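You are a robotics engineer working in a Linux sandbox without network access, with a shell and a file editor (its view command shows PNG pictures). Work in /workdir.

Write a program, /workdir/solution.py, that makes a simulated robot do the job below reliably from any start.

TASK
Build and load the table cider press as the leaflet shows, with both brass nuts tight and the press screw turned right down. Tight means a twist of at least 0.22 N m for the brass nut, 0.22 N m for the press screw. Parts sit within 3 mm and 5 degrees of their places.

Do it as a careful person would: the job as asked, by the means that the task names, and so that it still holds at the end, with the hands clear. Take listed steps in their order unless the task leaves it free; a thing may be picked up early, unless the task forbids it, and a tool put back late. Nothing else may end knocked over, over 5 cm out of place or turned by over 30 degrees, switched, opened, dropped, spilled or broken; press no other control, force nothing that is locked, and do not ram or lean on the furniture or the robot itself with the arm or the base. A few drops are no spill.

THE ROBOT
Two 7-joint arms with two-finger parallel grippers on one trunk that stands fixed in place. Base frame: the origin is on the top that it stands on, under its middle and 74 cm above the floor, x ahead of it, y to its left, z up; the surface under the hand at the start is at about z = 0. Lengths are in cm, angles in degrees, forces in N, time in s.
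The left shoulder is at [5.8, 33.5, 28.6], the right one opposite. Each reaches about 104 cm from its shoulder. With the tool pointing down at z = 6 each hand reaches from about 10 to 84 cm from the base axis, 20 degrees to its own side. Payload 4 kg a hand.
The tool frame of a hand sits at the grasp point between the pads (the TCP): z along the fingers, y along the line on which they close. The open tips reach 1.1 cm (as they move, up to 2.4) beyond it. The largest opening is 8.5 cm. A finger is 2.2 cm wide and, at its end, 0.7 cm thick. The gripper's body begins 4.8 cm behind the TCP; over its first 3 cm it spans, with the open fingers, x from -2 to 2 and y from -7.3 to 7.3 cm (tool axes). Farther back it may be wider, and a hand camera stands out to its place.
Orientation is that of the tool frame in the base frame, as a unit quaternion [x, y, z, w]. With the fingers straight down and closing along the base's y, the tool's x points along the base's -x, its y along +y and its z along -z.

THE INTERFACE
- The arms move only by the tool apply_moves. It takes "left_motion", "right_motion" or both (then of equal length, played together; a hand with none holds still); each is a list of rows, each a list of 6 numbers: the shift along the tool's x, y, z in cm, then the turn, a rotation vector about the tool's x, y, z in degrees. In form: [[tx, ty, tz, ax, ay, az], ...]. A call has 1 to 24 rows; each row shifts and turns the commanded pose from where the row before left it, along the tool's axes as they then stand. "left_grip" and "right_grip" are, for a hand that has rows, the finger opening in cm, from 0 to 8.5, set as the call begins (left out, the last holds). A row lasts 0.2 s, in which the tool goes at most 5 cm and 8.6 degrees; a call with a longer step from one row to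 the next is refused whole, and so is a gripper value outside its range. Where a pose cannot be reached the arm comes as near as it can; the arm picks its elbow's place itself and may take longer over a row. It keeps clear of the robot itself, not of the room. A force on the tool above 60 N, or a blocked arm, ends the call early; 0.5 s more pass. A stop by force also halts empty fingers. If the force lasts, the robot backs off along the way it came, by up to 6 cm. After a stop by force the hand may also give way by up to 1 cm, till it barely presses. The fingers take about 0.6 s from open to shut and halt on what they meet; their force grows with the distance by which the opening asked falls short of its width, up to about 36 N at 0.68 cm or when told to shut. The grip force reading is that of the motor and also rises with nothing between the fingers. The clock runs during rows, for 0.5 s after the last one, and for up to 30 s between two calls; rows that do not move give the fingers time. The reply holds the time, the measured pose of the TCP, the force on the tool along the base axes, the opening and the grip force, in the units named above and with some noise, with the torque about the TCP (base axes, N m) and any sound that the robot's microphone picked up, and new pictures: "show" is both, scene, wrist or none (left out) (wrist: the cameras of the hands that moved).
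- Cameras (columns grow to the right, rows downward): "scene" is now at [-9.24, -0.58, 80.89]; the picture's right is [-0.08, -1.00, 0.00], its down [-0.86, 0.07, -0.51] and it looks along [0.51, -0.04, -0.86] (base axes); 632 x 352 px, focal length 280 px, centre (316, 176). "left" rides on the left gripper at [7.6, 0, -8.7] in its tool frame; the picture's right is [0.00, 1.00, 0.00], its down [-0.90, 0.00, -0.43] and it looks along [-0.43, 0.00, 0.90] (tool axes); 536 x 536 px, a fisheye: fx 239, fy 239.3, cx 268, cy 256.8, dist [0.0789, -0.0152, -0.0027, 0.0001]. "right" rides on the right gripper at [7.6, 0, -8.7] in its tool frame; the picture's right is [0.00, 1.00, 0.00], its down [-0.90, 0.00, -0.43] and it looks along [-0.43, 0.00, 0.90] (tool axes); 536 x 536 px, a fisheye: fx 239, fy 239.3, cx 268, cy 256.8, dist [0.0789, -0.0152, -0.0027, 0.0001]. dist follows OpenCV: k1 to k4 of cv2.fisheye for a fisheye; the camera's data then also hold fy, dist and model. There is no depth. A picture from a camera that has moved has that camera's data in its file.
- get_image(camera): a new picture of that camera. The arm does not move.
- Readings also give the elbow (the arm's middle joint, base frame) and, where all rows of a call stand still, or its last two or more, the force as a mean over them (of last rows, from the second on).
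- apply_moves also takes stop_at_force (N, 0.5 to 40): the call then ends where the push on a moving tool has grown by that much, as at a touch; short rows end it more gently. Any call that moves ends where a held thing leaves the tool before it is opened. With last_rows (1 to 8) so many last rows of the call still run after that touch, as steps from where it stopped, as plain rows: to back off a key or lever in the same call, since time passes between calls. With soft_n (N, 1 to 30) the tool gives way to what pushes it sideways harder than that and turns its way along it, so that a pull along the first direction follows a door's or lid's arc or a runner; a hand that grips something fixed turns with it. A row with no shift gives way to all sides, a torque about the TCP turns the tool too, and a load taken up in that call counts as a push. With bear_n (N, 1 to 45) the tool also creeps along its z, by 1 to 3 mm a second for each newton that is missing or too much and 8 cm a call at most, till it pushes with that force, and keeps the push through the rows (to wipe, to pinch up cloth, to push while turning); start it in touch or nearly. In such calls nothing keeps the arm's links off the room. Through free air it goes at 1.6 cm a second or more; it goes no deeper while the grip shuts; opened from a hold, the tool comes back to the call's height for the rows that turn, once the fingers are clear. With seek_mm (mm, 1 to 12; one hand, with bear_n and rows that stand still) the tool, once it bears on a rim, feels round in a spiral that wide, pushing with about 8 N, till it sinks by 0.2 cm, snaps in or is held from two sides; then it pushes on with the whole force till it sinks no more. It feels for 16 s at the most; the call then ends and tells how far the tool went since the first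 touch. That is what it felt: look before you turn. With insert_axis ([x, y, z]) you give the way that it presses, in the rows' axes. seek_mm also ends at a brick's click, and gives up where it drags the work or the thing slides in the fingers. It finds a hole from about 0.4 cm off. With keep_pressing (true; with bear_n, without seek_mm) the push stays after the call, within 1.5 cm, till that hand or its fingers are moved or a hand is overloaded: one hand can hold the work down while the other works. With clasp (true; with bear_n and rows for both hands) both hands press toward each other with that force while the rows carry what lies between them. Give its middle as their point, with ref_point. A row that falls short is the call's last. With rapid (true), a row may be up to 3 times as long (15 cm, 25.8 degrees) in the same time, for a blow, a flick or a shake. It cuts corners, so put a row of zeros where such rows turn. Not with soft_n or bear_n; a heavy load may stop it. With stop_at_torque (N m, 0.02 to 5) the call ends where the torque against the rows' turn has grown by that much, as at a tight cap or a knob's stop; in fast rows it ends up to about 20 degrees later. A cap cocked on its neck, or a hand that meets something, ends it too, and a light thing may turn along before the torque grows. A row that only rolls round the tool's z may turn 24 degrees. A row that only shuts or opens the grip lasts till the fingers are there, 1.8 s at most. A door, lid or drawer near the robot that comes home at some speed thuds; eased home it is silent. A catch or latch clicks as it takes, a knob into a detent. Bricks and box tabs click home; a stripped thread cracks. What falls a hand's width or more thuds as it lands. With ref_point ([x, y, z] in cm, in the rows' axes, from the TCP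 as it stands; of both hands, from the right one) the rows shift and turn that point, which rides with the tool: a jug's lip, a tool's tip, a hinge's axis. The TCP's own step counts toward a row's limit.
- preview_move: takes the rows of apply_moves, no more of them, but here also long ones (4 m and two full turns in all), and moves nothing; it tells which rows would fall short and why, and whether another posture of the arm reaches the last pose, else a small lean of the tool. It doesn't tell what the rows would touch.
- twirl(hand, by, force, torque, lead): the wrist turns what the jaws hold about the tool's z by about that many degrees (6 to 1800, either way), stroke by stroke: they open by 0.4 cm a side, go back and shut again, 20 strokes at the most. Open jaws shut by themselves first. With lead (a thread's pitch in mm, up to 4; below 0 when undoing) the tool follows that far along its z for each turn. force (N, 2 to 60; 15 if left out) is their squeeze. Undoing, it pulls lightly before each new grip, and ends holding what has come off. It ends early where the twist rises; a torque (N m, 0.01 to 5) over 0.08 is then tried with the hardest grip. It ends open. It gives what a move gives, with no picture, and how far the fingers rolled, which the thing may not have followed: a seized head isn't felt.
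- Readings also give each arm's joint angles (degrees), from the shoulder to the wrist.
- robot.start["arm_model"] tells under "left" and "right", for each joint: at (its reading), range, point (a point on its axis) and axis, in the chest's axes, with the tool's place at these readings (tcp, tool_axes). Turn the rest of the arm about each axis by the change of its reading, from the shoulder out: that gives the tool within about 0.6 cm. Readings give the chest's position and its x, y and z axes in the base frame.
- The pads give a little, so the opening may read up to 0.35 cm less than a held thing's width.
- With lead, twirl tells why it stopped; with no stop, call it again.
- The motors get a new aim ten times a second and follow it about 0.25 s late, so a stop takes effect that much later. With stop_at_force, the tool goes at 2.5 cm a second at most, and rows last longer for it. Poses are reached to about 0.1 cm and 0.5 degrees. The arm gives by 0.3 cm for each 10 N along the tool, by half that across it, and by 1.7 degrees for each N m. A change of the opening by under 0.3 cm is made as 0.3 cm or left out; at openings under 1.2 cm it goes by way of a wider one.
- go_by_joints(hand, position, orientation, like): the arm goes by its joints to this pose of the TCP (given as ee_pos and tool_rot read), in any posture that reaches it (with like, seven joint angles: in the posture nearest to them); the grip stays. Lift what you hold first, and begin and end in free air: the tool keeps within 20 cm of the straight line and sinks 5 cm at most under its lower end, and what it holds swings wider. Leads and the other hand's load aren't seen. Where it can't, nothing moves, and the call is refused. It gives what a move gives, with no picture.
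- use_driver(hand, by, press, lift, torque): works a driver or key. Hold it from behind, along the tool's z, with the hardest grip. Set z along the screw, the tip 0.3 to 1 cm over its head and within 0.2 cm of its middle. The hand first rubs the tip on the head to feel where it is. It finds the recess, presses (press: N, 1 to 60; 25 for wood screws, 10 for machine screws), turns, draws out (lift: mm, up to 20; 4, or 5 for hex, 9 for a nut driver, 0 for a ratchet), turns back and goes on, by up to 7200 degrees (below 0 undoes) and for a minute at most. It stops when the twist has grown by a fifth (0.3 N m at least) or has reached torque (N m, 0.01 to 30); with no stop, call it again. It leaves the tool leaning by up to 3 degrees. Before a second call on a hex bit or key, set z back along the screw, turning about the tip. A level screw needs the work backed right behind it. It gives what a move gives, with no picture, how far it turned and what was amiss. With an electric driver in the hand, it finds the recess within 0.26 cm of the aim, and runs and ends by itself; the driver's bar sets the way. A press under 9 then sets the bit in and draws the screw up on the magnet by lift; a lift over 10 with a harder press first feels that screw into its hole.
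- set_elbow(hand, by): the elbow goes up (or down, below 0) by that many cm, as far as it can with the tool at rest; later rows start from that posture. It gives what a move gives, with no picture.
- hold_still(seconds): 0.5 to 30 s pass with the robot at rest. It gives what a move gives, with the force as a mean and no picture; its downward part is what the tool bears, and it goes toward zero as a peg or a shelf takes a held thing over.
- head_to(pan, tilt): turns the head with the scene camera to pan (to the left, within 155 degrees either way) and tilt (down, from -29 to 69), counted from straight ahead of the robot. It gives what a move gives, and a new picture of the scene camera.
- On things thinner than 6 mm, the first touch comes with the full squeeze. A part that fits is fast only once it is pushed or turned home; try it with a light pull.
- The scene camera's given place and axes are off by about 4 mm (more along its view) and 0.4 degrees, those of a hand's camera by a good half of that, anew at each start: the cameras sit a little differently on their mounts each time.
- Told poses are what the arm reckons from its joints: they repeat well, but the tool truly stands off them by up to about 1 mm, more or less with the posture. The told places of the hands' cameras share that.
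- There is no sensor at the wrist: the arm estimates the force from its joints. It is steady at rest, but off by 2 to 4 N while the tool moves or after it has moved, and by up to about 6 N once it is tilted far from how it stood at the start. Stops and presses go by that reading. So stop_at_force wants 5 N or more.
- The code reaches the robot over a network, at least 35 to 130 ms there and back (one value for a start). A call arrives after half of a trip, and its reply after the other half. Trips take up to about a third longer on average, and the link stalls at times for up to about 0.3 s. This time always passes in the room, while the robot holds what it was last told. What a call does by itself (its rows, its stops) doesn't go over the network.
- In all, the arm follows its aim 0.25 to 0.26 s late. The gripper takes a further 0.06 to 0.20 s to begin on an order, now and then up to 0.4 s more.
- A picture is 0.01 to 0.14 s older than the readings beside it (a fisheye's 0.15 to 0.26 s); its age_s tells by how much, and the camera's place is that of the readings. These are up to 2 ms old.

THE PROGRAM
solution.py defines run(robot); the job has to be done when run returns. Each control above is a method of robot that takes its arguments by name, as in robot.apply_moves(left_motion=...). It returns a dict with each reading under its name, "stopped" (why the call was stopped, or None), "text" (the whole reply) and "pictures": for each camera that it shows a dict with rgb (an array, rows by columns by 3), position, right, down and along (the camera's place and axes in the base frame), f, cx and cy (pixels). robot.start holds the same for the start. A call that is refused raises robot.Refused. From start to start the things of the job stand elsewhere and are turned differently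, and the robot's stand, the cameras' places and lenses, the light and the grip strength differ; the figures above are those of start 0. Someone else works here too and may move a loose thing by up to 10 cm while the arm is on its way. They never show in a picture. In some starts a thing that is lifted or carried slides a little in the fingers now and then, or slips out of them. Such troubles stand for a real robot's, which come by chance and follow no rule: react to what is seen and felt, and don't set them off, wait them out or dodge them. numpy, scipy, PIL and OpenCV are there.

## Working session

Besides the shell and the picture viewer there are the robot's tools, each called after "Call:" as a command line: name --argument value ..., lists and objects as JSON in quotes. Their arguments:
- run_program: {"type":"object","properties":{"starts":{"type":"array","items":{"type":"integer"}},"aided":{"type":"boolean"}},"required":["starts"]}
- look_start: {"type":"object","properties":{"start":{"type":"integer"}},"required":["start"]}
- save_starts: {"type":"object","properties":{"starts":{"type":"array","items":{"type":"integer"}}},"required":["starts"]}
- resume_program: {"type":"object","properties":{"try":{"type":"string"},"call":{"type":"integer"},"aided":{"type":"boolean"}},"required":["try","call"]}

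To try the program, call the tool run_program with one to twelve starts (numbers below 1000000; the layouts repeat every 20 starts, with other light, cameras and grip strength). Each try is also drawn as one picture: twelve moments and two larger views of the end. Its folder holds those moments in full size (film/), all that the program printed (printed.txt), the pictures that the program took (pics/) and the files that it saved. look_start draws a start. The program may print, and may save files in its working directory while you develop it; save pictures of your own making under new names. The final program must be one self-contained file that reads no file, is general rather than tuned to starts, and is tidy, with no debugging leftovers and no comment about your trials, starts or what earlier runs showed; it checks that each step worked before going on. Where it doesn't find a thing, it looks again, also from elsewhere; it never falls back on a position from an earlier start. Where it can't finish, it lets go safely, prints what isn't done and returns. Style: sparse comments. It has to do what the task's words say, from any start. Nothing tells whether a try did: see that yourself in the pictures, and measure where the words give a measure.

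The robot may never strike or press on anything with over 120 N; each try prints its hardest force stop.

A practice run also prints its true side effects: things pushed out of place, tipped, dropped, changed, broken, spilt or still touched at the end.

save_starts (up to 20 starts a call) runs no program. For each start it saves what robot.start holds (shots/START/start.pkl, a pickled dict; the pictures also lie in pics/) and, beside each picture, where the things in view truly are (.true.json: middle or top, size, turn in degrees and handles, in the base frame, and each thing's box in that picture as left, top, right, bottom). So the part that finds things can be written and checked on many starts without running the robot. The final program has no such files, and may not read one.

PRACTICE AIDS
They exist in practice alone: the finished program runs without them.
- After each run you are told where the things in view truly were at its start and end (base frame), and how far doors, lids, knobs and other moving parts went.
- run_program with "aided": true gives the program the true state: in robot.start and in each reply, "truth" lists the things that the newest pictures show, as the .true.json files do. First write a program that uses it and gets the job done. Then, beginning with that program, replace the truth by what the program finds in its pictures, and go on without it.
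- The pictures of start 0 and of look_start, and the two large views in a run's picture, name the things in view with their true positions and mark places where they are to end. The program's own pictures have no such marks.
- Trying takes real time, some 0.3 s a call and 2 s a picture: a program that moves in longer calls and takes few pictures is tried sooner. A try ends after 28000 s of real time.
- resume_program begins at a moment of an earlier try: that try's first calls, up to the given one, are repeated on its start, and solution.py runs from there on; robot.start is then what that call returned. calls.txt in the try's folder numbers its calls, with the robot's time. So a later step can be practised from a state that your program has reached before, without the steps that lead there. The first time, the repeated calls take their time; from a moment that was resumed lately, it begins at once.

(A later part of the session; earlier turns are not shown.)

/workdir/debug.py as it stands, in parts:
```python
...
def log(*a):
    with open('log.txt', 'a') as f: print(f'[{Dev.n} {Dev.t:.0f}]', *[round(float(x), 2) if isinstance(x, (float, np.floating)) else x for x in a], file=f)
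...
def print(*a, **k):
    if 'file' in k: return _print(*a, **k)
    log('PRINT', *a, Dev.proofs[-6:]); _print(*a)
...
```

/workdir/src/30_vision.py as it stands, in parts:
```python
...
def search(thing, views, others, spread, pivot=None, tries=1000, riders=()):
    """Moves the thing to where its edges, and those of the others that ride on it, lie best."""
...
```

```bash
cd /workdir; cat src/25_kit.py; sed -n 160,205p src/70_job.py; ls runs | tail -50; grep -l "slipped out" runs/*/printed.txt | tail -20
```

```text
# ---------------------------------------------------------------- the kit

def grips(bearings, height, width, bite, radius=0, cost=0):
    return [(radius * heading(a) + height * UP, a, width, bite, cost) for a in np.array(bearings, float)]


MAT_TOP, STICK_TOP, POST = 1.2, 2.0, 11.0
SLOTS, SLOT_PLAY = spin(np.arange(10) * 36) @ pose((6.6, 0, 0)), 0.07
ROUND = np.arange(0, 180, 15)

POSTS = [Drum(0.77, 1.8, 15.6, 'steel', x=x) for x in (-POST, POST)]
STUDS = [Drum(0.36, 15.6, 20.1, 'steel', x=x) for x in (-POST, POST)]
TRAY = [Drum(9.23, 1.8, 3.92, 'red', bore=8.78), Drum(8.78, 1.8, 2.4), Block(25.6, 17, 0, 1.7, 'wood')]
BASE = Shape('base', TRAY + POSTS + STUDS, 0.7, turns=2,
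             bulk=TRAY + POSTS + STUDS + [Drum(5.35, 2.4, 2.95), Block(3, 25, 1.8, 3.5)])
MAT = Shape('mat', [Block(93.7, 35, 0.95, 1.05, 'teal')], 2, bulk=[Block(93.7, 35, 0, MAT_TOP)], turns=2)
RACK = Shape('rack', [Block(27.1, 2.77, 0, 2.05, 'wood')], 0.8, count=2, turns=2,
             marks=[mark(Block(3.17, 1.05, 0, 2.05, x=5.12 * i), 0.6) for i in range(-2, 3)])
STICK = Obstacle([Block(10, 0.9, MAT_TOP, STICK_TOP)])
HOLDER = Shape('screw holder', [Block(3.38, 3.38, 0, 3.92, 'wood')], 0.4, turns=4,
               marks=[mark(Drum(0.66, 0, 3.92), 0.4)])

RING = Shape('foot ring', [Drum(7.99, 0, 2.14, 'black', bore=5.69)], 0.7, turns=10,
             marks=[mark(Block(0.95, 3.06, 0, 2.14), 0.6, T) for T in SLOTS],
             grips=grips(range(18, 360, 36), 1.65, 2.39, 0.55, 6.87))
STAVE = Shape('stave', [Block(0.91, 3, 0.17, 9.83, 'pale')], 0.3, bulk=[Block(0.9, 3, 0, 10)], count=10, turns=2,
              rests=[(0, 0, 0), (0, 90, 0), (90, 0, 0)],
              grips=[(z * UP, a, width, 1, z == 5) for z in (1, 5, 9) for a, width in ((0, 0.92), (90, 3))])
HOOP = Shape('top hoop', [Drum(7.8, 0, 1.97, 'red', bore=6.11)], 0.7,
             grips=grips(range(0, 360, 15), 1.3, 1.76, 0.65, 6.97))
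BAG = Shape('pulp bag', [Drum(5.35, 0.33, 5.1, 'pale'), Drum(0.96, 6, 7.86, 'pale')], 0.6,
            bulk=[Drum(5.5, 0, 6), Drum(1.05, 6, 7.9)], grips=grips(ROUND, 7, 2.09, 0.65))
PLATE = Shape('pressing plate', [Drum(5.88, 0, 1.4, 'wood'), Drum(2.06, 2, 3.6, 'black')], 0.5,
              bulk=[Drum(5.9, 0, 2), Drum(2.06, 2, 3.9)], grips=grips(ROUND, 3.1, 4.12, 0.7))
BEAM = Shape('beam', [Block(25.34, 3.39, 0, 1.84, 'red')], 0.5, bulk=[Block(25.4, 3.4, 0, 2)], turns=2,
             marks=[mark(Drum(r, 0, 1.84, x=x), 0.2) for r, x in ((0.41, -POST), (0.6, 0), (0.41, POST))],
             grips=[(np.array([x, 0, 1]), 90, 3.4, 0.7, abs(x)) for x in (0, -3, 3)])
WASHER = Shape('washer', [Drum(1.32, 0.1, 0.38, 'steel', bore=0.385)], 0.2, count=2,
               bulk=[Drum(1.3, 0, 0.4, bore=0.45)], grips=grips(ROUND, 0.2, 2.6, 0.55))
NUT = Shape('brass nut', [Drum(1.625, 0.6, 1.76, 'brass', bore=0.44, lobes=0.174),
                          Drum(0.88, 0, 0.6, 'brass', bore=0.42)], 0.2,
            count=2, turns=6, rests=[(0, 0, 0), (90, 0, 0), (180, 0, 0)],
            marks=[mark(Drum(0.42, 0, 0), 0.2, pitch(180))],
            grips=grips((30, 90, 150), 1, 2.93, 0.65) + grips((0, 60, 120), 1, 3.35, 0.65, cost=2))
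COLLAR = Shape('collar', [Drum(0.88, 0, 1.2, 'brass')], 0.15)
OVERTURN = pose(2.36 * UP, (180, 0, 0))  # leaves a nut's body as it is, with the collar on the other side
SCREW = Shape('press screw', [Drum(2.72, 7.72, 9.24, 'black', lobes=0.29), Drum(1.1, 6.88, 7.72),
                              Drum(0.46, 0, 6.88, 'steel')], 0.3, turns=6, rests=[(0, 0, 0), (76, 0, 0)],
              bulk=[Drum(2.78, 7.7, 9.27), Drum(1.1, 6.9, 7.7), Drum(0.5, 0, 6.9)],
              grips=grips(ROUND, 8.5, 5.56, 0.8) + grips(ROUND, 5.5, 1, 0.9, cost=3))

FIXTURES = BASE, RACK, HOLDER
PARTS = RING, HOOP, BAG, PLATE, BEAM, STAVE, SCREW, NUT, WASHER

# A step names the part, what takes it and where, how far above that it enters and from how high it may be let go.
Step = collections.namedtuple('Step', 'shape on places turns entry drop')
STEPS = [Step(RING, BASE, [pose(2.4 * UP)], 10, 1.5, 0.8),
         Step(STAVE, RING, SLOTS, 2, 2.2, 0.6),
         Step(HOOP, BASE, [pose(10.8 * UP)], 24, 1.6, 0.2),
         Step(BAG, BASE, [pose(2.95 * UP)], 24, 9.85, 0.2),
         Step(PLATE, BASE, [pose(8.95 * UP)], 24, 3.85, 0.2),
         Step(BEAM, BASE, [pose(15.6 * UP)], 2, 4.5, 0.2),
         Step(WASHER, BASE, pose([(-POST, 0, 17.6), (POST, 0, 17.6)]), 24, 2.5, 1.1),
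         Step(NUT, BASE, pose([(-POST, 0, 18.7), (POST, 0, 18.7)]), 24, 1.4, 0.2),
         Step(SCREW, BEAM, [pose(-1.8 * UP)], 24, 3.8, 1.1)]

# The pitch (mm) of a thread, and the height over the base at which its part is home.
THREADS = {NUT: (1.25, 18), SCREW: (1.7, 12.8)}
TORQUE = 0.4


def alike(shape, turns):
    poses = list(spin(np.arange(turns) * 360 / turns))
    return poses + [T @ pose(10 * UP, (180, 0, 0)) for T in poses if shape is STAVE]
        places = mesh(range(-45, 46, 18), (-18, 0, 18), [0]) + shift
        self.world.review(self.look_over(carry(self.world.all(MAT)[0].T, places), 30), WORKSPACE)
        if not self.world.loose(shape):
            self.world.misses = []
            raise Trouble(f'a {shape.name} is not to be found')

    def confirm(self, thing, views):
        """Makes sure of the pose of a thing that is to be taken, and of what stands close to it."""
        world, place = self.world, thing.middle
        score = world.refit(thing, views, CLOSE)
        if score is None:
            return
        needed = max(LIKELY, 0.63 * min(thing.trust, 0.85) * (thing.shape.size > 6))
        if score < max(SURE, needed) or thing.trust < SURE or not thing.flat or thing.shape is NUT:
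            other = Thing(thing.shape, thing.T, trust=0)
            world.things.remove(thing)
            if world.locate(other, views, askew=True) > score + 0.03 or lean(inverse(thing.T) @ other.T) > 150:
                thing.T, thing.flat, score = other.T, other.flat, other.trust
            world.things.append(thing)
        if score < needed:
            world.strike(thing)
            raise Trouble(f'the {thing.shape.name} is not where it was', place)
        thing.trust = max(thing.trust, score)
        for other in [other for shape in (STAVE, BAG, SCREW) for other in world.loose(shape) if other is not thing]:
            if other.trust >= SURE and length(other.middle - place) < 14:
                score = world.refit(other, views)
                if score is not None and score < 0.15:
                    world.things.remove(other)
                    raise Trouble(f'a {other.shape.name} has moved', other.middle)

    # ------------------------------------------------------------ moving parts

    def bring(self, step):
        for _ in range(3):
            if all(thing.trust < LIKELY for thing in self.world.loose(step.shape)):
                self.seek(step.shape)
            plan = self.planner.fetch(step, self.world.loose(step.shape), self.arms, self.arm)
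            if not plan:
                self.free(step)
                raise Trouble(f'no way to take the {step.shape.name} where it was')
            seat = self.pick(step, plan)
            self.place(seat)
            if seat.on:
                return
        raise Trouble(f'the {step.shape.name} cannot be held in a way that fits')

018_start29
019_start29
020_start71
020_start72
020_start73
020_start74
020_start75
020_start78
020_start79
020_start80
020_start84
020_start86
020_start87
020_start89
021_start100
021_start101
021_start102
021_start103
021_start104
021_start105
021_start106
021_start107
021_start108
021_start109
021_start110
021_start111
022_start101
022_start102
022_start103
022_start104
022_start106
022_start107
022_start110
022_start75
022_start78
022_start84
022_start86
022_start89
023_start101
023_start103
023_start105
023_start106
023_start108
023_start110
023_start26
023_start66
023_start75
023_start78
023_start86
023_start89
runs/013_start20/printed.txt
runs/015_start44/printed.txt
runs/016_start57/printed.txt
runs/016_start59/printed.txt
runs/016_start61/printed.txt
runs/016_start62/printed.txt
runs/016_start70/printed.txt
runs/020_start74/printed.txt
runs/020_start79/printed.txt
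runs/020_start80/printed.txt
runs/020_start84/printed.txt
runs/020_start87/printed.txt
runs/021_start100/printed.txt
runs/021_start101/printed.txt
runs/021_start106/printed.txt
runs/022_start106/printed.txt
runs/022_start110/printed.txt
runs/022_start84/printed.txt
runs/023_start86/printed.txt
```

```bash
cd /workdir; cat src/40_world.py
```

```text
# ---------------------------------------------------------------- what stands where

TABLE = Obstacle([Block(400, 400, -10, 0)])
MAST = Obstacle([Drum(4.8, 0, 5), Drum(3.1, 5, 10), Block(16, 5, 9.7, 12), Drum(1.7, 12, 80)])
COLUMN = Obstacle([Drum(4.6, 0, 22), Drum(6, 22, 36)], bulk=[Drum(5.6, 0, 22), Drum(6.8, 22, 36)])
WORKSPACE = np.array([48, -2]), 58
SURE, LIKELY = 0.47, 0.3
CLOSE = (6, 4, 3, 2, 1.5, 1)
trust = operator.attrgetter('trust')


def floors_for(shape):
    return [STICK_TOP] * (shape is WASHER) + [MAT_TOP] + [0] * (shape in PARTS)


class World:
    def __init__(self, shoulders):
        self.things = [Thing(TABLE, pose()), Thing(MAST, pose())] + [Thing(COLUMN, pose(p * FLAT)) for p in shoulders]
        self.misses, self.leaflet = [], np.zeros((1, 2), np.float32)

    def all(self, shape):
        return [thing for thing in self.things if thing.shape is shape]

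    def loose(self, shape):
        return [thing for thing in self.all(shape) if not thing.on]

    def seated(self, shape):
        return [thing for thing in self.all(shape) if isinstance(thing.on, Thing)]

    def missing(self, shapes):
        return [shape for shape in shapes if sum(thing.trust >= SURE for thing in self.all(shape)) < shape.count]

    def without(self, *things):
        return [thing for thing in self.things if thing not in things]

    def floor(self, points):
        """The height of the mat or the table under the points."""
        on_mat = [(abs(carry(inverse(mat.T), points)) < MAT.hull.max(0))[..., :2].all(-1) for mat in self.all(MAT)]
        return MAT_TOP * on_mat[0] if on_mat else np.full(points.shape[:-1], MAT_TOP)

    def floors_under(self, thing):
        floors = set(self.floor(thing.hull))
        return list(floors) + [STICK_TOP] * (thing.shape is WASHER and MAT_TOP in floors)

    def taken(self, thing, least=0):
        """Whether much of the thing lies inside others that are trusted at least so much."""
        core = carry(thing.T, thing.shape.patches[:, 0] - 0.12 * thing.shape.patches[:, 1])
        others = [other for other in self.without(thing) if other.shape not in (TABLE, MAT) and other.trust >= least]
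        return (Solids(others, bulk=True).distance(core) < 0.1).mean() > 0.4

    def credit(self, thing):
        """A find counts for less far from the mat, in the leaflet's drawings and where the hand found nothing."""
        misses = sum(shape is thing.shape and length(place - thing.middle) < 2 for shape, place in self.misses)
        away = Solids(self.all(MAT), bulk=True).distance(thing.middle * FLAT, 40) if self.all(MAT) else 0
        drawn = cv2.pointPolygonTest(self.leaflet, thing.middle[:2].tolist(), False) > 0
        return 0.85 ** misses * np.interp(away, [12, 40], [1, 0.6]) * (not drawn)

    def laid(self, thing):
        """The thing set flat on the nearest floor."""
        up, middle = thing.T[2, :3], pose(thing.shape.middle)
        i = abs(up).argmax()
        T = turned(thing.T @ middle, swing(axis(thing.T, i) * np.sign(up[i]), UP)) @ inverse(middle)
        rise = np.array(self.floors_under(thing)) - carry(T, thing.shape.hull)[:, 2].min()
        return Thing(thing.shape, raised(T, rise[abs(rise).argmin()]), flat=True)

    def refit(self, thing, views, reaches=(3, 2, 1.5, 1)):
        """Corrects a known pose. Tells how well the views bear it out, or None if they hide the thing."""
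        views, others = best_views(views, thing.middle), self.without(thing)
        if not views:
            return None
        fit(thing, views, others, [0.3, 0.3, 0, 0, 0, 4] if thing.flat else [0.1, 0.1, 0.04, 0.7, 0.7, 2],
            reaches=reaches)
        return proof(thing, views, others)

    def track(self, thing, views, spread):
        """Looks for a known thing within a spread of its pose. Tells how well the views bear it out there."""
        others = [other for other in self.without(thing) if other.on is not thing]
        search(thing, views[:3], others, spread, thing.T, 1500)
        fit(thing, views, self.without(thing), np.multiply(spread, 0.3), thing.T)
        return proof(thing, views, self.without(thing)) or 0

    def follow_ring(self, views, wide=1):
        """The foot ring is free to slide and turn. Its staves show where it is when they hide the ring itself."""
        (ring,), staves = self.all(RING), self.seated(STAVE)
        search(ring, views, self.without(ring), wide * np.array([0.2, 0.2, 0, 0, 0, 3]), None, 200 * wide ** 2, staves)
        fit(ring, views, self.without(ring), [0.15, 0.15, 0.15, 0, 0, 2], reaches=CLOSE[1:], riders=staves)

    def locate(self, thing, views, askew=False):
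        """Corrects a rough pose, that may be far askew or overturned. Tells how well the views bear it out."""
        views, new = best_views(views, thing.middle), thing not in self.things
        others = [other for other in self.without(thing) if other.trust >= SURE]

        def with_collar(nut):
            found = proof(Thing(COLLAR, nut.T), views, others + [nut])
            buried = Solids(others, bulk=True).distance(carry(nut.T, np.array([[0.65, 0, 0.3]])))[0] < 0
            return nut.trust + 0.4 * (0.25 if found is None else found) - buried

        best = Thing(thing.shape, thing.T, trust=0)
        if views:
            best = self.settle(best, views, others, askew, new)
        if views and askew and thing.shape is NUT and best.trust < SURE + 0.1:
            best = max(best, self.settle(self.on_rim(thing, views, others), views, others, False, new), key=trust)
        if thing.shape is NUT and best.trust > 0.2:
            best = max(best, self.settle(Thing(NUT, best.T @ OVERTURN), views, others, askew, new), key=with_collar)
        thing.T, thing.flat, thing.trust = best.T, best.flat, best.trust * self.credit(best)
        return thing.trust

    def on_rim(self, nut, views, others):
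        """The likeliest way in which a nut stands on its rim, about where it seems to be."""
        ways = pose(nut.middle) @ spin(np.arange(0, 180, 30)) @ NUT.rests[1] @ pose(-NUT.middle)
        guesses = [self.laid(Thing(NUT, T)) for T in ways]
        for guess in guesses:
            search(guess, views[:3], others, [0.9, 0.9, 0, 0, 0, 17], None, 400)
            fit(guess, views, others, [0.2, 0.2, 0, 0, 0, 4])
        return max(guesses, key=lambda guess: proof(guess, views, others) or 0)

    def settle(self, thing, views, others, askew, new):
        """The thing fitted freely or, where that is about as good, flat on the floor."""
        if askew or thing.shape is RING:
            yaw = 180 / thing.shape.turns if thing.shape.turns > 4 else 6
            spread = [0.4, 0.4, 0.4 * askew, 11 * askew, 11 * askew, yaw]
            search(thing, views[:3], others, spread, thing.T @ pose(thing.shape.middle), 1000 if askew else 200)
        fit(thing, views, others, [0.3, 0.3, 0.2, 2, 2, 8], reaches=(4, 3, 2, 1.5, 1))
        flat, sunk = self.laid(thing), max(0, self.floor(thing.hull).min() - thing.hull[:, 2].min())
        thing.trust = (proof(thing, views, others, new) or 0) * np.interp(sunk, [0.3, 0.6], [1, 0.7])
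        thing.T = raised(thing.T, sunk)
        if thing.shape in FIXTURES or length(flat.hull - thing.hull).max() < 0.9:
            fit(flat, views, others, [0.3, 0.3, 0, 0, 0, 4])
            flat.trust = proof(flat, views, others, new) or 0
            if thing.shape in FIXTURES or flat.trust > thing.trust - 0.05:
                return flat
        return thing

    def find(self, shape, views, region):
        """Adds those things of a shape that are missing and that the views show. Doubtful ones stand in for
        missing ones until those are found."""
        doubtful = []
        for rest, floor in itertools.product(shape.rests, floors_for(shape)):
            while self.missing([shape]) and self.scan(shape, rest, floor, views, region, doubtful):
                pass
        tries = 4 * (shape in PARTS)
        for thing in sorted(doubtful, key=trust)[::-1] * bool(self.missing([shape])):
            if tries and not self.taken(thing):
                tries, other = tries - 1, Thing(shape, thing.T)
                if self.locate(other, views, askew=True) > thing.trust + 0.03:
                    thing = other
            if thing.trust > LIKELY and not self.taken(thing):
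                self.things.append(thing)
        if shape in PARTS and self.missing([shape]):
            self.find_strays(shape, views, region)
        keep = shape.count + bool(self.missing([shape]))
        self.things = self.without(*sorted(self.all(shape), key=trust)[:-keep])
        if shape is WASHER:
            self.add_stick()

    def find_strays(self, shape, views, region):
        sure = [thing for thing in self.things if thing.trust >= SURE]
        for view in views:
            view.explain(sure)
        for T in stray_poses(shape, views, sure, region):
            thing = Thing(shape, T, trust=0)
            if self.locate(thing, views, askew=True) > LIKELY and not self.taken(thing, thing.trust):
                self.add(thing)
            if not self.missing([shape]):
                break

    def add(self, thing):
        self.things.append(thing)
        self.things = [other for other in self.things if other.trust >= min(SURE, thing.trust) or not self.taken(other)]

    def strike(self, thing):
        self.things.remove(thing)
        self.misses.append((thing.shape, thing.middle))

    def add_stick(self):
        for a, b in itertools.combinations([w.middle for w in self.loose(WASHER) if w.middle[2] > STICK_TOP], 2):
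            if abs(length(b - a) - 6) < 1 and not self.all(STICK):
                self.things.append(Thing(STICK, level((a + b) / 2 * FLAT, bearing(b - a))))

    def review(self, views, region):
        """Brings what stands in a region up to date."""
        gone = []
        for thing in [thing for shape in FIXTURES + PARTS for thing in self.loose(shape)]:
            if (abs(thing.middle[:2] - region[0]) < region[1]).all():
                score = self.refit(thing, views)
                if thing.shape is BASE and score is not None and score < SURE:
                    score = self.track(thing, best_views(views, thing.middle), [1.5, 1.5, 0, 0, 0, 8])
                if score is not None and score < min(LIKELY, 0.7 * thing.trust):
                    gone.append(thing)
        base, = self.all(BASE)
        self.things = self.without(*gone)
        if base in gone:
            self.follow_base(base, views, region)
        for shape in self.missing(FIXTURES[1:] + PARTS):
            if shape in PARTS or any(thing.shape is shape for thing in gone):
                self.find(shape, views, region)

    def follow_base(self, base, views, region):
        """Finds the base where it has gone to, with all that is built on it."""
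        alone = World([])
        alone.things += self.all(MAT)
        alone.find(BASE, views, region)
        for found in sorted(alone.all(BASE), key=trust)[-1:]:
            base.T = found.T @ spin(180 * (axis(found.T, 0) @ axis(base.T, 0) < 0))
        self.things.append(base)

    def scan(self, shape, rest, floor, views, region, doubtful):
        """Tries the likeliest places of one way to rest. Tells whether that gave a sure find."""
        sure = [thing for thing in self.things if thing.trust >= SURE]
        for view in views:
            view.explain(sure)
        failures, found = 0, False
        for T in likely_poses(shape, rest, floor, views, region):
            thing = Thing(shape, T, trust=0)
            if failures > 3 or not self.missing([shape]):
                break
            if floor in self.floors_under(thing) and self.credit(thing) and not self.taken(thing, SURE):
                if self.locate(thing, views) < SURE:
                    doubtful.append(thing)
                    failures += 1
                elif not self.taken(thing, SURE):
                    self.add(thing)
                    found = True
        return found

    def find_mat(self, views, region):
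        plan = Map(views, MAT_TOP, 2, ['teal'], region)
        inside = mesh(*[np.arange(-half, half, 0.5) for half in MAT.hull.max(0)[:2]], [0])
        cover = np.array([plan.spread(plan.tints['teal'], carry(spin(yaw), inside), 1) for yaw in range(180)])
        yaw, row, column = np.unravel_index(cover.argmax(), cover.shape)
        mat = Thing(MAT, level(plan.place([column, row]) * FLAT, yaw), flat=True)
        fit(mat, views, self.without(*self.all(MAT)), [0.5, 0.5, 0, 0, 0, 1], reaches=(6, 4, 3, 2))
        self.things = self.without(*self.all(MAT)) + [mat]

    def fence_leaflet(self, views, region):
        """Puts walls round the large white sheet, as it shows on the table."""
        plan = Map(views, 0, 2, ['white'], region)
        pixels = np.argwhere(plan.tints['white'] > 0.4)
        pixels = pixels[Solids(self.without(*self.all(TABLE)), bulk=True).distance(plan.place(pixels[:, ::-1])) > 2]
        mask = np.zeros(plan.field.shape, np.uint8)
        mask[tuple(pixels.T)] = 1
        for how, size in (cv2.MORPH_OPEN, 2), (cv2.MORPH_CLOSE, 9), (cv2.MORPH_OPEN, 9):
            mask = cv2.morphologyEx(mask, how, np.ones((size, size)))
        outlines = cv2.findContours(mask, cv2.RETR_EXTERNAL, cv2.CHAIN_APPROX_SIMPLE)[0]
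        for outline in sorted(outlines, key=cv2.contourArea)[-1:]:
            corners = plan.place(cv2.approxPolyDP(cv2.convexHull(outline), 2, True)[:, 0])
            self.leaflet = corners[:, :2].astype(np.float32)
            for a, b in zip(corners, np.roll(corners, 1, 0)):
                wall = Obstacle([Block(0.1, 0.1, -1, 0)], bulk=[Block(length(b - a), 1, 0, 26)])
                self.things.append(Thing(wall, level((a + b) / 2, bearing(b - a))))
```

```bash
cd /workdir; for r in 020_start74 020_start79 020_start80 020_start84 021_start100 021_start101 021_start106 022_start110; do echo == $r; grep -n "slipped out" runs/$r/printed.txt | head -3; done; head -c 1200 runs/021_start100/calls.txt; ls runs/021_start100; grep -n -B6 "slipped out" runs/022_start110/printed.txt | cut -c1-220 | head -40
```

```text
== 020_start74
1:Trying again: the stave slipped out
== 020_start79
2:Trying again: the stave slipped out
== 020_start80
2:Trying again: the brass nut slipped out
== 020_start84
2:Trying again: the stave slipped out
== 021_start100
1:Trying again: the top hoop slipped out
== 021_start101
1:Trying again: the brass nut slipped out
2:Trying again: the brass nut slipped out
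3:Trying again: the brass nut slipped out
== 021_start106
1:Trying again: the foot ring slipped out
== 022_start110
1:Trying again: the stave slipped out
1 4.7 s apply_moves
2 6.9 s apply_moves
3 7.8 s apply_moves
4 11.8 s apply_moves
5 12.8 s apply_moves
6 16.8 s apply_moves
7 17.8 s apply_moves
8 21.3 s apply_moves
9 26.6 s apply_moves
10 27.8 s apply_moves
11 28.9 s set_elbow
12 29.9 s apply_moves
13 34.1 s apply_moves
14 36.4 s set_elbow
15 37.4 s apply_moves
16 41.4 s apply_moves
17 43.2 s set_elbow
18 44.2 s apply_moves
19 49.8 s apply_moves
20 50.7 s apply_moves
21 52.5 s apply_moves
22 53.5 s apply_moves
23 55.3 s apply_moves
24 56.3 s apply_moves
25 58.7 s apply_moves
26 60.1 s set_elbow
27 61.1 s apply_moves
28 63.5 s apply_moves
29 64.8 s set_elbow
30 65.7 s apply_moves
31 67.5 s apply_moves
32 68.5 s apply_moves
33 72.7 s apply_moves
34 75.4 s apply_moves
35 76.8 s set_elbow
36 77.8 s apply_moves
37 79.6 s apply_moves
38 80.5 s apply_moves
39 82.3 s apply_moves
40 83.3 s apply_moves
41 85.1 s apply_moves
42 86.0 s apply_moves
43 101.3 s apply_moves
44 102.3 s apply_moves
45 105.0 s apply_moves
46 105.9 s apply_moves
47 108.2 s apply_moves
48 109.5 s apply_moves
49 110.7 s apply_moves
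50 112.3 s apply_moves
51 118.0 s apply_moves
52 119.0 s apply_moves
53 120.0 s apply_moves
54 121.6 s apply_moves
55 122.6 s apply_moves
5calls.txt
film
film.png
pics
printed.txt
solution.py
1:Trying again: the stave slipped out
```

```bash
cd /workdir; cat debug.py | head -80; ls runs/022_start110; grep -n "slipped" runs/022_start110/* runs/023_start86/* runs/022_start84/* runs/022_start106/* 2>/dev/null | cut -c1-200 | head
```

```text
# ======== dev only
import pickle, time, os, traceback
np.set_printoptions(precision=2, suppress=True, linewidth=220)
NAMES = {s.name: s for s in FIXTURES + PARTS + (MAT,)}
OBST = dict(table=TABLE, mast=MAST, column=COLUMN, stick=STICK)
class Dev: n = 0; t = 0; job = None; truth = None; pics = 0
def log(*a):
    with open('log.txt', 'a') as f: print(f'[{Dev.n} {Dev.t:.0f}]', *[round(float(x), 2) if isinstance(x, (float, np.floating)) else x for x in a], file=f)
def state(job):
    W = job.world; L = []
    for t in W.things:
        n = t.shape.name if isinstance(t.shape, Shape) else ([k for k, v in OBST.items() if v is t.shape] or [t.shape.bulk])[0]
        L.append((n, t.local, t.flat, t.trust, None if not t.on else t.on.side if isinstance(t.on, Arm) else W.things.index(t.on) if t.on in W.things else None))
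    return dict(things=L, mounts=[a.mount.copy() for a in job.arms], arm=job.arm.side, width=job.arm.width, stood=job.stood, tight=[W.things.index(t) for t in job.tight], leaflet=W.leaflet)
def unstate(job, S):
    W = job.world; W.things = []
    for n, T, fl, tr, on in S['things']:
        if isinstance(n, str): sh = NAMES.get(n) or OBST[n]
        else: sh = Obstacle([Block(.1, .1, -1, 0)]); sh.bulk = n
        W.things.append(Thing(sh, T, fl, tr))
    A = {a.side: a for a in job.arms}
    for t, row in zip(W.things, S['things']):
        if isinstance(row[4], str): t.on = A[row[4]]; t.on.load = t; t.on.width = S['width']
        elif row[4] is not None: t.on = W.things[row[4]]
    for a, m in zip(job.arms, S['mounts']): a.mount[:] = m
    job.arm = A[S['arm']]; job.stood = S['stood']; job.tight = [W.things[i] for i in S['tight']]; job.planner.unseen = []; W.leaflet = S.get('leaflet', W.leaflet)
def true_near(thing):
    tr = Dev.truth
    if not tr: return ''
    if isinstance(tr, dict): tr = tr.get('things') or [t for v in tr.values() for t in (v['things'] if isinstance(v, dict) else v)]
    c = [t for t in tr if thing.shape.name.split()[-1] in t['name']]
    if not c: return ''
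    t = min(c, key=lambda t: length(thing.middle - t['centre']))
    return f"err {(thing.middle - t['centre']).round(2)} lean {float(lean(thing.T)):.1f}/{t.get('tilt')}"
class Spy:
    def __init__(s, r): s.r = r; s.start = r.start; s.Refused = r.Refused
    def __getattr__(s, name):
        def f(**k):
            out = getattr(s.r, name)(**k); Dev.n += 1; Dev.t = out.get('time', Dev.t)
            side = k.get('hand') or ('left' if 'left_motion' in k else 'right')
            if out.get('pictures'): Dev.truth = out.get('truth'); Dev.pics += 1
            extra = [x for x in out['text'].split('\n') if x and not x.startswith(('left_', 'right_', 'time', 'chest', 'head', 'hardest', 'stops so', 'stopped')) and 'joints allow' not in x and 'picture' not in x and 'age_s' not in x]
            if out['stopped'] or extra or name != 'apply_moves' or 'bear_n' in k:
                log('   call', name, {a: b for a, b in k.items() if 'motion' not in a and a not in ('hand', 'insert_axis')}, np.array(out[side + '_ee_pos']), 'F', out[side + '_ft_force'], 'T', out[side + '_ft_torque'], 'o', out[side + '_opening'], 'j7', out[side + '_joint angles'][6], (out['stopped'] or '')[:(70 if name == 'apply_moves' else 300)], [e[:200] for e in extra])
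            return out
        return f
def wrap_method(cls, name, before=None, after=None):
    old = getattr(cls, name)
    def new(self, *a, **k):
        b = before(self, *a, **k) if before else None
        r = old(self, *a, **k)
        if after: after(self, r, b, *a, **k)
        return r
    setattr(cls, name, new)
_proof = proof
def proof(thing, views, others, new=False):
    r = _proof(thing, views, others, new); Dev.proofs.append((thing.shape.name[-5:], None if r is None else round(float(r), 2))); return r
Dev.proofs = []
def clear(*a, **k): Dev.proofs = []
def checkpoint(job, *a):
    pickle.dump(state(job), open(f'state{Dev.n}.pkl', 'wb'))
def vec(T): return np.r_[at(T), turn_of(T)]
wrap_method(Job, 'bring', lambda j, step: (checkpoint(j), log('BRING', step.shape.name)))
wrap_method(Job, 'tighten', lambda j, t: (checkpoint(j), clear(), log('TIGHTEN', t.shape.name, vec(t.T))), lambda j, r, b, t: log('tight', vec(t.T), Dev.proofs))
wrap_method(World, 'track', lambda w, t, v, s: t.T, lambda w, r, b, t, v, s: log(' track', t.shape.name, vec(t.T), 'moved', at(t.T) - at(b), 'score', r, 'base', vec(w.all(BASE)[0].T)))
wrap_method(Job, 'survey', None, lambda j, r, b: log('SURVEY', [a.mount for a in j.arms], 'missing', [s.name for s in j.world.missing(FIXTURES + PARTS)], *[f'\n      {t.shape.name} {t.middle.round(1)} {t.trust:.2f} {"" if t.flat else round(float(lean(t.T)))}' for t in j.world.things if isinstance(t.shape, Shape)]))
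wrap_method(World, 'review', None, lambda w, r, b, views, region: log('REVIEW', region, 'missing', [s.name for s in w.missing(FIXTURES + PARTS)], *[f'{t.shape.name} {t.middle.round(1)} {t.trust:.2f} {"" if t.flat else round(float(lean(t.T)))};' for t in w.things if isinstance(t.shape, Shape) and not t.on and t.shape in PARTS]))
wrap_method(Planner, 'fetch', None, lambda p, r, b, *a: log(' plan', *([] if not r else [r.arm.side, r.cost, r.grasp.thing.middle, 'w', r.grasp.width, 'tilt', 180 - lean(r.grasp.tool()), 180 - lean(r.grasp.tool(r.seat.T)), 'to', r.seat.middle, '' if r.seat.on else 'SPOT'])))
wrap_method(Job, 'confirm', lambda j, t, v: (clear(), t.middle)[1], lambda j, r, b, t, v: log(' confirm', t.middle - b, Dev.proofs, true_near(t)))
wrap_method(Job, 'pick', None, lambda j, r, b, *a: (log(' picked', j.arm.opening), checkpoint(j)))
wrap_method(Job, 'sight', lambda j, s, *a: (clear(), j.arm.load.local, s.T)[1:], lambda j, r, b, s, *a: log(' sight hold', vec(j.arm.load.local @ inverse(b[0]))[3:], at(j.arm.load.local) - at(b[0]), 'seat', at(s.T) - at(b[1]), [p[1] for p in Dev.proofs], true_near(j.arm.load)))
wrap_method(Job, 'release', lambda j, s, o: (clear(), log(' release at', j.arm.load.middle - s.middle, 'F', j.arm.reading[j.arm.side + '_ft_force']), j.arm.load)[2], lambda j, r, b, s, o: log(' seated', b.middle - s.middle, Dev.proofs, true_near(b)))
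_print = print
def print(*a, **k):
    if 'file' in k: return _print(*a, **k)
    log('PRINT', *a, Dev.proofs[-6:]); _print(*a)
def run(robot):
    job = Dev.job = Job(Spy(robot)); t0 = time.time()
calls.txt
film
film.png
log.txt
pics
printed.txt
solution.py
state104.pkl
state116.pkl
state124.pkl
state135.pkl
state151.pkl
state159.pkl
state180.pkl
state189.pkl
state200.pkl
state208.pkl
state220.pkl
state228.pkl
state239.pkl
state248.pkl
state260.pkl
state269.pkl
state288.pkl
state319.pkl
state329.pkl
state37.pkl
state45.pkl
state56.pkl
state64.pkl
state75.pkl
state83.pkl
state95.pkl
runs/022_start110/log.txt:87:[143 296] PRINT Trying again: the stave slipped out [('stave', 0.85), ('stave', 0.63), ('stave', 0.78), ('stave', 0.78)]
runs/022_start110/printed.txt:1:Trying again: the stave slipped out
runs/022_start110/solution.py:1094:            raise Trouble(f'the {self.load.shape.name} slipped out', self.load.middle)
runs/023_start86/log.txt:77:[125 274] PRINT Trying again: the brass nut slipped out [('s nut', 0.25), ('s nut', 0.21), ('ollar', 0.37), ('ollar', None), ('stave', 0.65), ('stave', 0.47)]
runs/023_start86/printed.txt:1:Trying again: the brass nut slipped out
runs/023_start86/solution.py:1094:            raise Trouble(f'the {self.load.shape.name} slipped out', self.load.middle)
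runs/022_start84/log.txt:98:[164 351] PRINT Trying again: the stave slipped out [('stave', 0.78)]
runs/022_start84/printed.txt:2:Trying again: the stave slipped out
runs/022_start84/solution.py:1094:            raise Trouble(f'the {self.load.shape.name} slipped out', self.load.middle)
runs/022_start106/log.txt:68:[106 237] PRINT Trying again: the brass nut slipped out [('ollar', None), ('ollar', 0.03), ('stave', 0.8), ('stave', 0.79), ('stave', 0.84), ('stave', 0.81)]
```

```bash
cd /workdir; sed -n 83,90p runs/022_start110/log.txt | cut -c1-330; echo; sed -n 94,100p runs/022_start84/log.txt | cut -c1-330; echo; sed -n 70,84p runs/023_start86/log.txt | cut -c1-330;  echo; sed -n 62,72p runs/022_start106/log.txt | cut -c1-330; grep -h "leaves\|left the\|held thing" runs/0[12]*/log.txt | cut -c1-260 | head -20
```

```text
[137 287]  confirm [ 0.   -0.01  0.  ] [('stave', 0.92), ('stave', 0.63), ('stave', 0.78), ('stave', 0.74)] err [ 0.13 -0.08 -0.  ] lean 0.0/0
[137 287]  plan left 8.71 [29.53 31.22  6.2 ] w 0.92 tilt 0.0 0.0 to [47.   -6.96  8.6 ] 
[139 289]  confirm [ 0.01  0.   -0.  ] [('stave', 0.85), ('stave', 0.63), ('stave', 0.78), ('stave', 0.78)] err [ 0.14 -0.08 -0.  ] lean 0.0/0
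[143 296]    call apply_moves {} [29.55 31.21 16.24] F [0.0, -0.6, -1.0] T [-0.13, -0.08, -0.01] o 0.0 j7 -20.5 stopped in row 5 (left hand): the held thing left the tool; the comman []
[143 296] PRINT Trying again: the stave slipped out [('stave', 0.85), ('stave', 0.63), ('stave', 0.78), ('stave', 0.78)]
[151 308] REVIEW (array([29.56, 31.2 ]), 22) missing [] top hoop [ 94.3 -23.6   2.1] 0.86 8; pulp bag [75.5 -6.3  5.2] 0.73 ; pressing plate [ 74.9 -35.9   3.1] 0.73 ; beam [61.9 11.   2.2] 0.90 ; stave [18.  32.9  6.2] 0.63 ; stave [17.9 18.1  6.2] 0.60 ; stave [19.5 26.   6.2] 0.65 ; stave [22.  36.8  6.2] 0.69 ; stave [40.8 1
[151 308] BRING stave
[151 308]  plan left 8.69 [29.44 31.19  6.2 ] w 3 tilt 0.0 0.0 to [47.   -6.96  8.6 ] 

[158 342]  confirm [-0.05  0.   -0.  ] [('stave', 0.67)] err [-0.1  -0.01 -0.  ] lean 0.0/0
[158 342]  plan left 8.28 [31.   34.19  6.2 ] w 0.92 tilt 0.0 0.0 to [36.16 -7.08  8.6 ] 
[160 345]  confirm [ 0.01 -0.   -0.  ] [('stave', 0.78)] err [-0.09 -0.01 -0.  ] lean 0.0/0
[164 351]    call apply_moves {} [30.96 34.2  15.96] F [0.4, -0.2, -1.3] T [0.04, -0.02, 0.02] o 0.0 j7 48.1 stopped in row 5 (left hand): the held thing left the tool; the comman []
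[164 351] PRINT Trying again: the stave slipped out [('stave', 0.78)]
[172 362] REVIEW (array([31.03, 34.15]), 22) missing [] top hoop [ 82.3 -28.3   2.2] 0.87 ; pulp bag [ 69.2 -12.2   5.2] 0.71 ; pressing plate [ 71.4 -47.6   3. ] 0.64 10; beam [54.8  3.9  2.2] 0.92 ; stave [ 7.7 11.2  6.2] 0.68 ; stave [16.7 15.   6.2] 0.66 ; stave [ 9.6 17.1  6.2] 0.56 ; stave [12.8 22.1  6.2] 0.70 ; brass nut
[172 362] BRING stave

[115 245]  seated [-0.02  0.04  0.  ] [('s nut', 0.7)] 
[115 245] BRING brass nut
[115 245]  plan left 9.6 [43.   26.86  0.88] w 2.93 tilt 12.0 12.0 to [ 50.41 -16.07  20.78] 
[118 252]    call set_elbow {'by': 20} [37.63 22.81 17.66] F [-1.4, 1.2, -0.6] T [-0.14, -0.2, 0.02] o 8.51 j7 -29.9  ['left hand out of reach, approached as far as the arm can: row 1']
[119 253]  confirm [-0.6  -0.41  0.87] [('s nut', 0.2), ('s nut', 0.26), ('s nut', 0.25), ('s nut', 0.32), ('ollar', None), ('ollar', 0.43), ('stave', 0.81), ('stave', 0.38)] 
[119 253]  plan left 28.42 [42.4  26.45  1.75] w 3.2 tilt 52.76 35.94 to [48.33 10.19  2.69] SPOT
[121 267]  confirm [ 0.03  0.02 -0.  ] [('s nut', 0.31), ('s nut', 0.29), ('s nut', 0.26), ('s nut', 0.25), ('s nut', 0.21), ('ollar', 0.37), ('ollar', None), ('stave', 0.65), ('stave', 0.47)] 
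[125 274] PRINT Trying again: the brass nut slipped out [('s nut', 0.25), ('s nut', 0.21), ('ollar', 0.37), ('ollar', None), ('stave', 0.65), ('stave', 0.47)]
[133 286] REVIEW (array([42.42, 26.5 ]), 22) missing ['brass nut'] foot ring [ 57.3 -27.6   2.3] 0.68 ; top hoop [ 79.2 -26.3   2.2] 0.74 ; pulp bag [ 68.6 -13.5   5.2] 0.53 ; pressing plate [ 66.2 -46.6   3.2] 0.57 ; stave [ 6.8 14.6  6.2] 0.77 ; stave [17.1 27.   6.2] 0.72 ; stave [32.1 29.   6.2] 0.70 ; stave [12.6 23.3  6.2]
[133 286] BRING brass nut
[133 286]  plan left 24.62 [36.23  4.63  7.82] w 3.2 tilt 37.68 1.73 to [48.17 10.04  2.69] SPOT
[135 295] PRINT Trying again: the brass nut is not where it was [('s nut', 0.16), ('s nut', 0.16)]
[143 307] REVIEW (array([36.23,  4.63]), 22) missing ['brass nut'] foot ring [ 57.3 -27.6   2.3] 0.68 ; top hoop [ 79.2 -26.3   2.2] 0.74 ; pulp bag [ 68.6 -13.5   5.2] 0.53 ; pressing plate [ 66.2 -46.6   3.2] 0.57 ; stave [ 6.8 14.6  6.2] 0.77 ; stave [17.1 27.   6.2] 0.72 ; stave [32.1 29.   6.2] 0.70 ; stave [12.6 23.3  6.2]
[143 307] BRING brass nut
[171 365]    call set_elbow {'by': 20} [ 43.37 -33.02  21.26] F [0.3, 0.7, 0.8] T [-0.19, -0.06, 0.19] o 4.76 j7 -21.9  ['right hand out of reach, approached as far as the arm can: row 1']

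[97 220]  plan right 0.98 [23.97 24.54  2.08] w 2.93 tilt 0.0 0.0 to [34.89 -0.23 20.78] 
[99 225]  confirm [-0.27  0.05  0.05] [('s nut', 0.75), ('s nut', 0.83), ('s nut', 0.76), ('s nut', 0.5), ('ollar', None), ('ollar', 0.03), ('stave', 0.83), ('stave', 0.82), ('stave', 0.83), ('stave', 0.89)] 
[99 225]  plan right 0.9 [23.7  24.59  2.13] w 2.93 tilt 0.48 3.22 to [ 50.41 -15.82  20.78] 
[101 228]  confirm [ 0.07 -0.02 -0.01] [('s nut', 0.74), ('s nut', 0.74), ('s nut', 0.72), ('s nut', 0.46), ('s nut', 0.39), ('ollar', None), ('ollar', 0.03), ('stave', 0.8), ('stave', 0.79), ('stave', 0.84), ('stave', 0.81)] 
[105 236]  picked 2.94
[106 237]    call apply_moves {} [23.75 24.63 15.42] F [0.2, -0.1, 0.2] T [0.06, 0.04, 0.1] o 0.0 j7 -93.9 stopped in row 4 (right hand): the held thing left the tool; the comma []
[106 237] PRINT Trying again: the brass nut slipped out [('ollar', None), ('ollar', 0.03), ('stave', 0.8), ('stave', 0.79), ('stave', 0.84), ('stave', 0.81)]
[115 254] REVIEW (array([23.77, 24.63]), 22) missing [] foot ring [ 57.2 -27.4   2.3] 0.76 ; top hoop [ 79.1 -26.    2.2] 0.84 ; pulp bag [ 68.4 -13.2   5.2] 0.67 ; pressing plate [ 66.4 -46.3   3.1] 0.65 ; stave [ 6.9 14.6  6.2] 0.76 ; stave [32.1 29.2  6.2] 0.67 ; stave [43.6 20.4  6.4] 0.55 0; stave [12.5 23.2  6.2] 0.51 ; st
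[115 254] BRING brass nut
[115 254]  plan right 1.24 [23.29 25.33  2.08] w 2.93 tilt 0.0 0.0 to [34.89 -0.23 20.78] 
[117 268]  confirm [0.01 0.   0.  ] [('s nut', 0.78), ('s nut', 0.79), ('s nut', 0.78), ('s nut', 0.52), ('s nut', 0.54), ('ollar', None), ('ollar', 0.02), ('stave', 0.87), ('stave', 0.63), ('stave', 0.76), ('stave', 0.84), ('stave', 0.89)] 
[310 582]    call apply_moves {} [ 68.36 -13.4   25.6 ] F [3.0, 0.6, 0.8] T [0.0, 0.54, -0.1] o 0.0 j7 75.9 stopped in row 6 (right hand): the held thing left the tool; the comma ['heard: thud']
[612 1364]    call apply_moves {'bear_n': 6} [ 51.1  -15.49  21.57] F [6.7, 2.0, 0.6] T [-0.26, 0.42, -0.05] o 0.0 j7 -25.4 stopped in row 12 (right hand): the held thing left the tool; the comm []
[670 1512]    call apply_moves {'bear_n': 6} [37.96  1.06 21.2 ] F [0.8, 0.1, 2.1] T [0.02, 0.2, -0.09] o 0.0 j7 -24.7 stopped in row 7 (right hand): the held thing left the tool; the comma []
[49 131]    call apply_moves {} [ 63.31 -30.71  20.42] F [0.5, 0.1, -0.7] T [-0.06, 0.03, -0.15] o 0.0 j7 60.7 stopped in row 5 (right hand): the held thing left the tool; the comma []
[301 548]    call apply_moves {} [ 84.16 -34.4    8.42] F [0.7, 2.1, 0.9] T [-0.07, 0.06, -0.19] o 0.0 j7 -19.7 stopped in row 5 (right hand): the held thing left the tool; the comma []
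[221 445]    call apply_moves {} [37.37 17.78 27.59] F [0.2, -0.5, 1.1] T [-0.05, -0.07, -0.06] o 0.0 j7 41.9 stopped in row 13 (right hand): the held thing left the tool; the comm ['heard: thud']
[361 709]    call apply_moves {} [ 64.82 -25.89  25.28] F [-1.8, 0.1, 1.8] T [-0.09, -0.23, -0.42] o 0.0 j7 108.3 stopped in row 7 (right hand): the held thing left the tool; the comma ['heard: thud']
[88 193]    call apply_moves {} [45.15 16.89 24.19] F [-0.5, -0.7, -0.1] T [0.26, -0.18, 0.06] o 0.0 j7 31.3 stopped in row 10 (right hand): the held thing left the tool; the comm ['heard: thud']
[195 373]    call apply_moves {} [29.65 15.26 24.62] F [0.8, 0.5, 1.0] T [0.14, -0.01, 0.07] o 0.0 j7 -95.1 stopped in row 11 (right hand): the held thing left the tool; the comm ['heard: thud']
[519 1343]    call apply_moves {} [46.36 22.98 14.98] F [-0.8, -1.5, -0.7] T [0.36, -0.08, 0.01] o 0.0 j7 -82.5 stopped in row 5 (right hand): the held thing left the tool; the comma []
[261 506]    call apply_moves {} [17.37 -0.26 24.68] F [-1.8, 1.5, 0.7] T [-0.37, -0.28, -0.18] o 0.0 j7 -127.6 stopped in row 13 (right hand): the held thing left the tool; the comm ['heard: thud']
[415 798]    call apply_moves {} [41.45 33.7   8.44] F [-1.2, -0.5, 0.7] T [0.0, -0.18, 0.13] o 0.0 j7 -30.1 stopped in row 5 (left hand): the held thing left the tool; the comman []
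[261 488]    call apply_moves {} [ 46.72 -18.88  25.08] F [0.8, -0.1, -0.6] T [0.0, 0.2, 0.28] o 0.0 j7 -3.3 stopped in row 10 (right hand): the held thing left the tool; the comm ['heard: thud']
[304 620]    call apply_moves {'right_grip': 0.0} [ 51.73 -23.63   4.72] F [1.3, 0.8, 0.5] T [-0.28, 0.31, 0.32] o 0.0 j7 135.2 stopped in row 1 (right hand): the held thing left the tool; the comma []
[286 579]    call apply_moves {} [10.77  4.95  6.52] F [0.3, 0.0, -0.2] T [-0.06, 0.02, 0.04] o 0.0 j7 -43.0 stopped in row 5 (right hand): the held thing left the tool; the comma []
[425 784]    call apply_moves {} [31.1  14.5   7.83] F [-0.1, 0.0, -1.3] T [-0.16, 0.12, -0.07] o 0.0 j7 112.9 stopped in row 5 (right hand): the held thing left the tool; the comma []
[197 421]    call apply_moves {} [31.   34.21 16.01] F [0.4, 0.5, -3.6] T [-0.19, 0.04, 0.11] o 0.0 j7 46.1 stopped in row 5 (left hand): the held thing left the tool; the comman []
[251 508]    call apply_moves {} [ 16.63 -14.62  18.6 ] F [0.2, 0.9, 1.4] T [0.04, -0.2, -0.04] o 0.0 j7 0.0 stopped in row 5 (right hand): the held thing left the tool; the comma []
[368 735]    call apply_moves {} [ 73.5  -45.88  10.29] F [1.9, 0.8, 2.4] T [-0.04, 0.13, -0.03] o 0.91 j7 -35.0 stopped in row 5 (right hand): the held thing left the tool; the comma []
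[106 237]    call apply_moves {} [23.75 24.63 15.42] F [0.2, -0.1, 0.2] T [0.06, 0.04, 0.1] o 0.0 j7 -93.9 stopped in row 4 (right hand): the held thing left the tool; the comma []
```

```bash
cd /workdir; python3 - <<'E'
import re,glob,numpy as np
rows=[]
for f in sorted(glob.glob('runs/0[12]*/log.txt')):
    if f<'runs/016': continue
    cur=None
    L=open(f).read().split('\n')
    for i,l in enumerate(L):
        m=re.search(r'BRING (.*)',l)
        if m: cur=m.group(1)
        m=re.search(r"sight hold .* seat \[([^\]]*)\] \[([^\]]*)\]",l)
        if m:
            s=np.array(m.group(1).split(),float); p=m.group(2).split(', ')
            rows.append((f[5:-8],cur,np.linalg.norm(s),p[-1],l[:12]))
import collections
D=collections.defaultdict(list)
for r in rows: D[(r[1],r[3]=='None')].append(r[2])
for k,v in sorted(D.items(),key=str): print(k,len(v),np.percentile(v,[50,90,100]).round(2))
for r in rows:
    if r[3]=='None' and r[2]>0.12: print(r)
E
grep -n "def proof" -A45 src/30_vision.py
```

```text
('beam', False) 44 [0.04 0.16 0.22]
('beam', True) 35 [0.04 0.1  0.14]
('brass nut', False) 486 [0.   0.06 0.35]
('brass nut', True) 13 [0.06 0.16 0.3 ]
('foot ring', False) 66 [0.04 0.15 0.28]
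('press screw', False) 58 [0.03 0.1  0.2 ]
('pressing plate', False) 46 [0.02 0.1  0.18]
('pulp bag', False) 46 [0.03 0.09 0.13]
('stave', False) 770 [0.04 0.09 0.36]
('stave', True) 1 [0.04 0.04 0.04]
('top hoop', False) 64 [0.04 0.12 0.21]
('washer', False) 174 [0.04 0.12 0.28]
('016_start59', 'beam', np.float64(0.13892443989449804), 'None', '[605 1215]  ')
('020_start86', 'brass nut', np.float64(0.161245154965971), 'None', '[492 974]  s')
('023_start103', 'brass nut', np.float64(0.147648230602334), 'None', '[156 344]  s')
('023_start26', 'brass nut', np.float64(0.3023243291566195), 'None', '[137 285]  s')
195:def proof(thing, views, others, new=False):
196-    """How well the pictures bear out the thing, from 0 to 1, or None if they show too little of it.
197-    Edges of all directions have to be there, and for a new thing known edges count for less."""
198-    solids = Solids(others + [thing])
199-    scores, counts, tints = [], [], [[0.5]]
200-    for view in views:
201-        _, uv, normals, _ = view.open_edges(thing, solids)
202-        offset, strength = view.nearest_edges(uv, normals, 1.5)
203-        one, other = [sample(view.rgb, uv + (offset[:, None] + side) * normals) for side in (-2.5, 2.5)]
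204-        step = (length(one - other) / ((one + other).mean(-1) / 2 + 40)) ** 2
205-        found = np.sqrt(strength) * step / (step + 0.1 ** 2) * np.exp(-(offset / 1.2) ** 4)
206-        if new:
207-            found *= 0.4 + 0.6 * sample(view.strange, uv + offset[:, None] * normals, cv2.INTER_NEAREST)
208-        weights = (normals @ heading(np.arange(0, 180, 15))[:, :2].T) ** 6
209-        mean = found.sum() / (len(found) + 1)
210-        scores.append(np.sqrt(mean * ((found @ weights + 2 * mean) / (weights.sum(0) + 2)).min()))
211-        counts.append(len(found))
212-        tints += view.tints(thing, solids)
213-    if sum(counts) < 0.09 * len(thing.shape.edges) * (len(views) if new else 1):
214-        return None
215-    return np.average(scores, weights=counts) * np.interp(np.concatenate(tints).mean(), [0, 0.5], [0.3, 1])
216-
217-
218-def best_views(views, place, count=5):
219-    shown = [view for view in views if view.shows(view.project(place[None]))[0]]
220-    return sorted(shown, key=lambda view: length((at(view.frame) - place) * [1.5, 1.5, 1]))[:count]
221-
222-
223-class Map:
224-    """The pictures laid over one another on a level plane, where things at that height come out sharp."""
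225-
226-    def __init__(self, views, height, scale, colours, region):
227-        self.corner, self.scale = np.r_[region[0] - region[1], height], scale
228-        count = int(2 * region[1] * scale)
229-        coarse = (np.arange(count // 4) * 4 + 1.5) / scale
230-        points = self.corner + np.stack(np.broadcast_arrays(coarse, coarse[:, None], 0), -1)
231-        size = (count // 4 * 4,) * 2
232-        self.field, self.tints, total = 0, dict.fromkeys(colours, 0), 1e-3
233-        for view in views:
234-            ray = points - at(view.frame)
235-            uv = view.project(points).astype(np.float32)
236-            weight = view.shows(uv) * (30 / length(ray)) ** 2 * unit(ray)[..., 2].clip(max=0) ** 4
237-            weight = cv2.resize(cv2.erode(weight.astype(np.float32), np.ones((3, 3))), size)
238-            soft = cv2.GaussianBlur(view.rgb, (0, 0), max(0.1, view.focal.real / abs(ray[0, 0, 2]) / scale / 2.5))
239-            rgb, strange = [cv2.remap(image, cv2.resize(uv, size), None, cv2.INTER_LINEAR)
240-                            for image in (soft, view.strange)]
```

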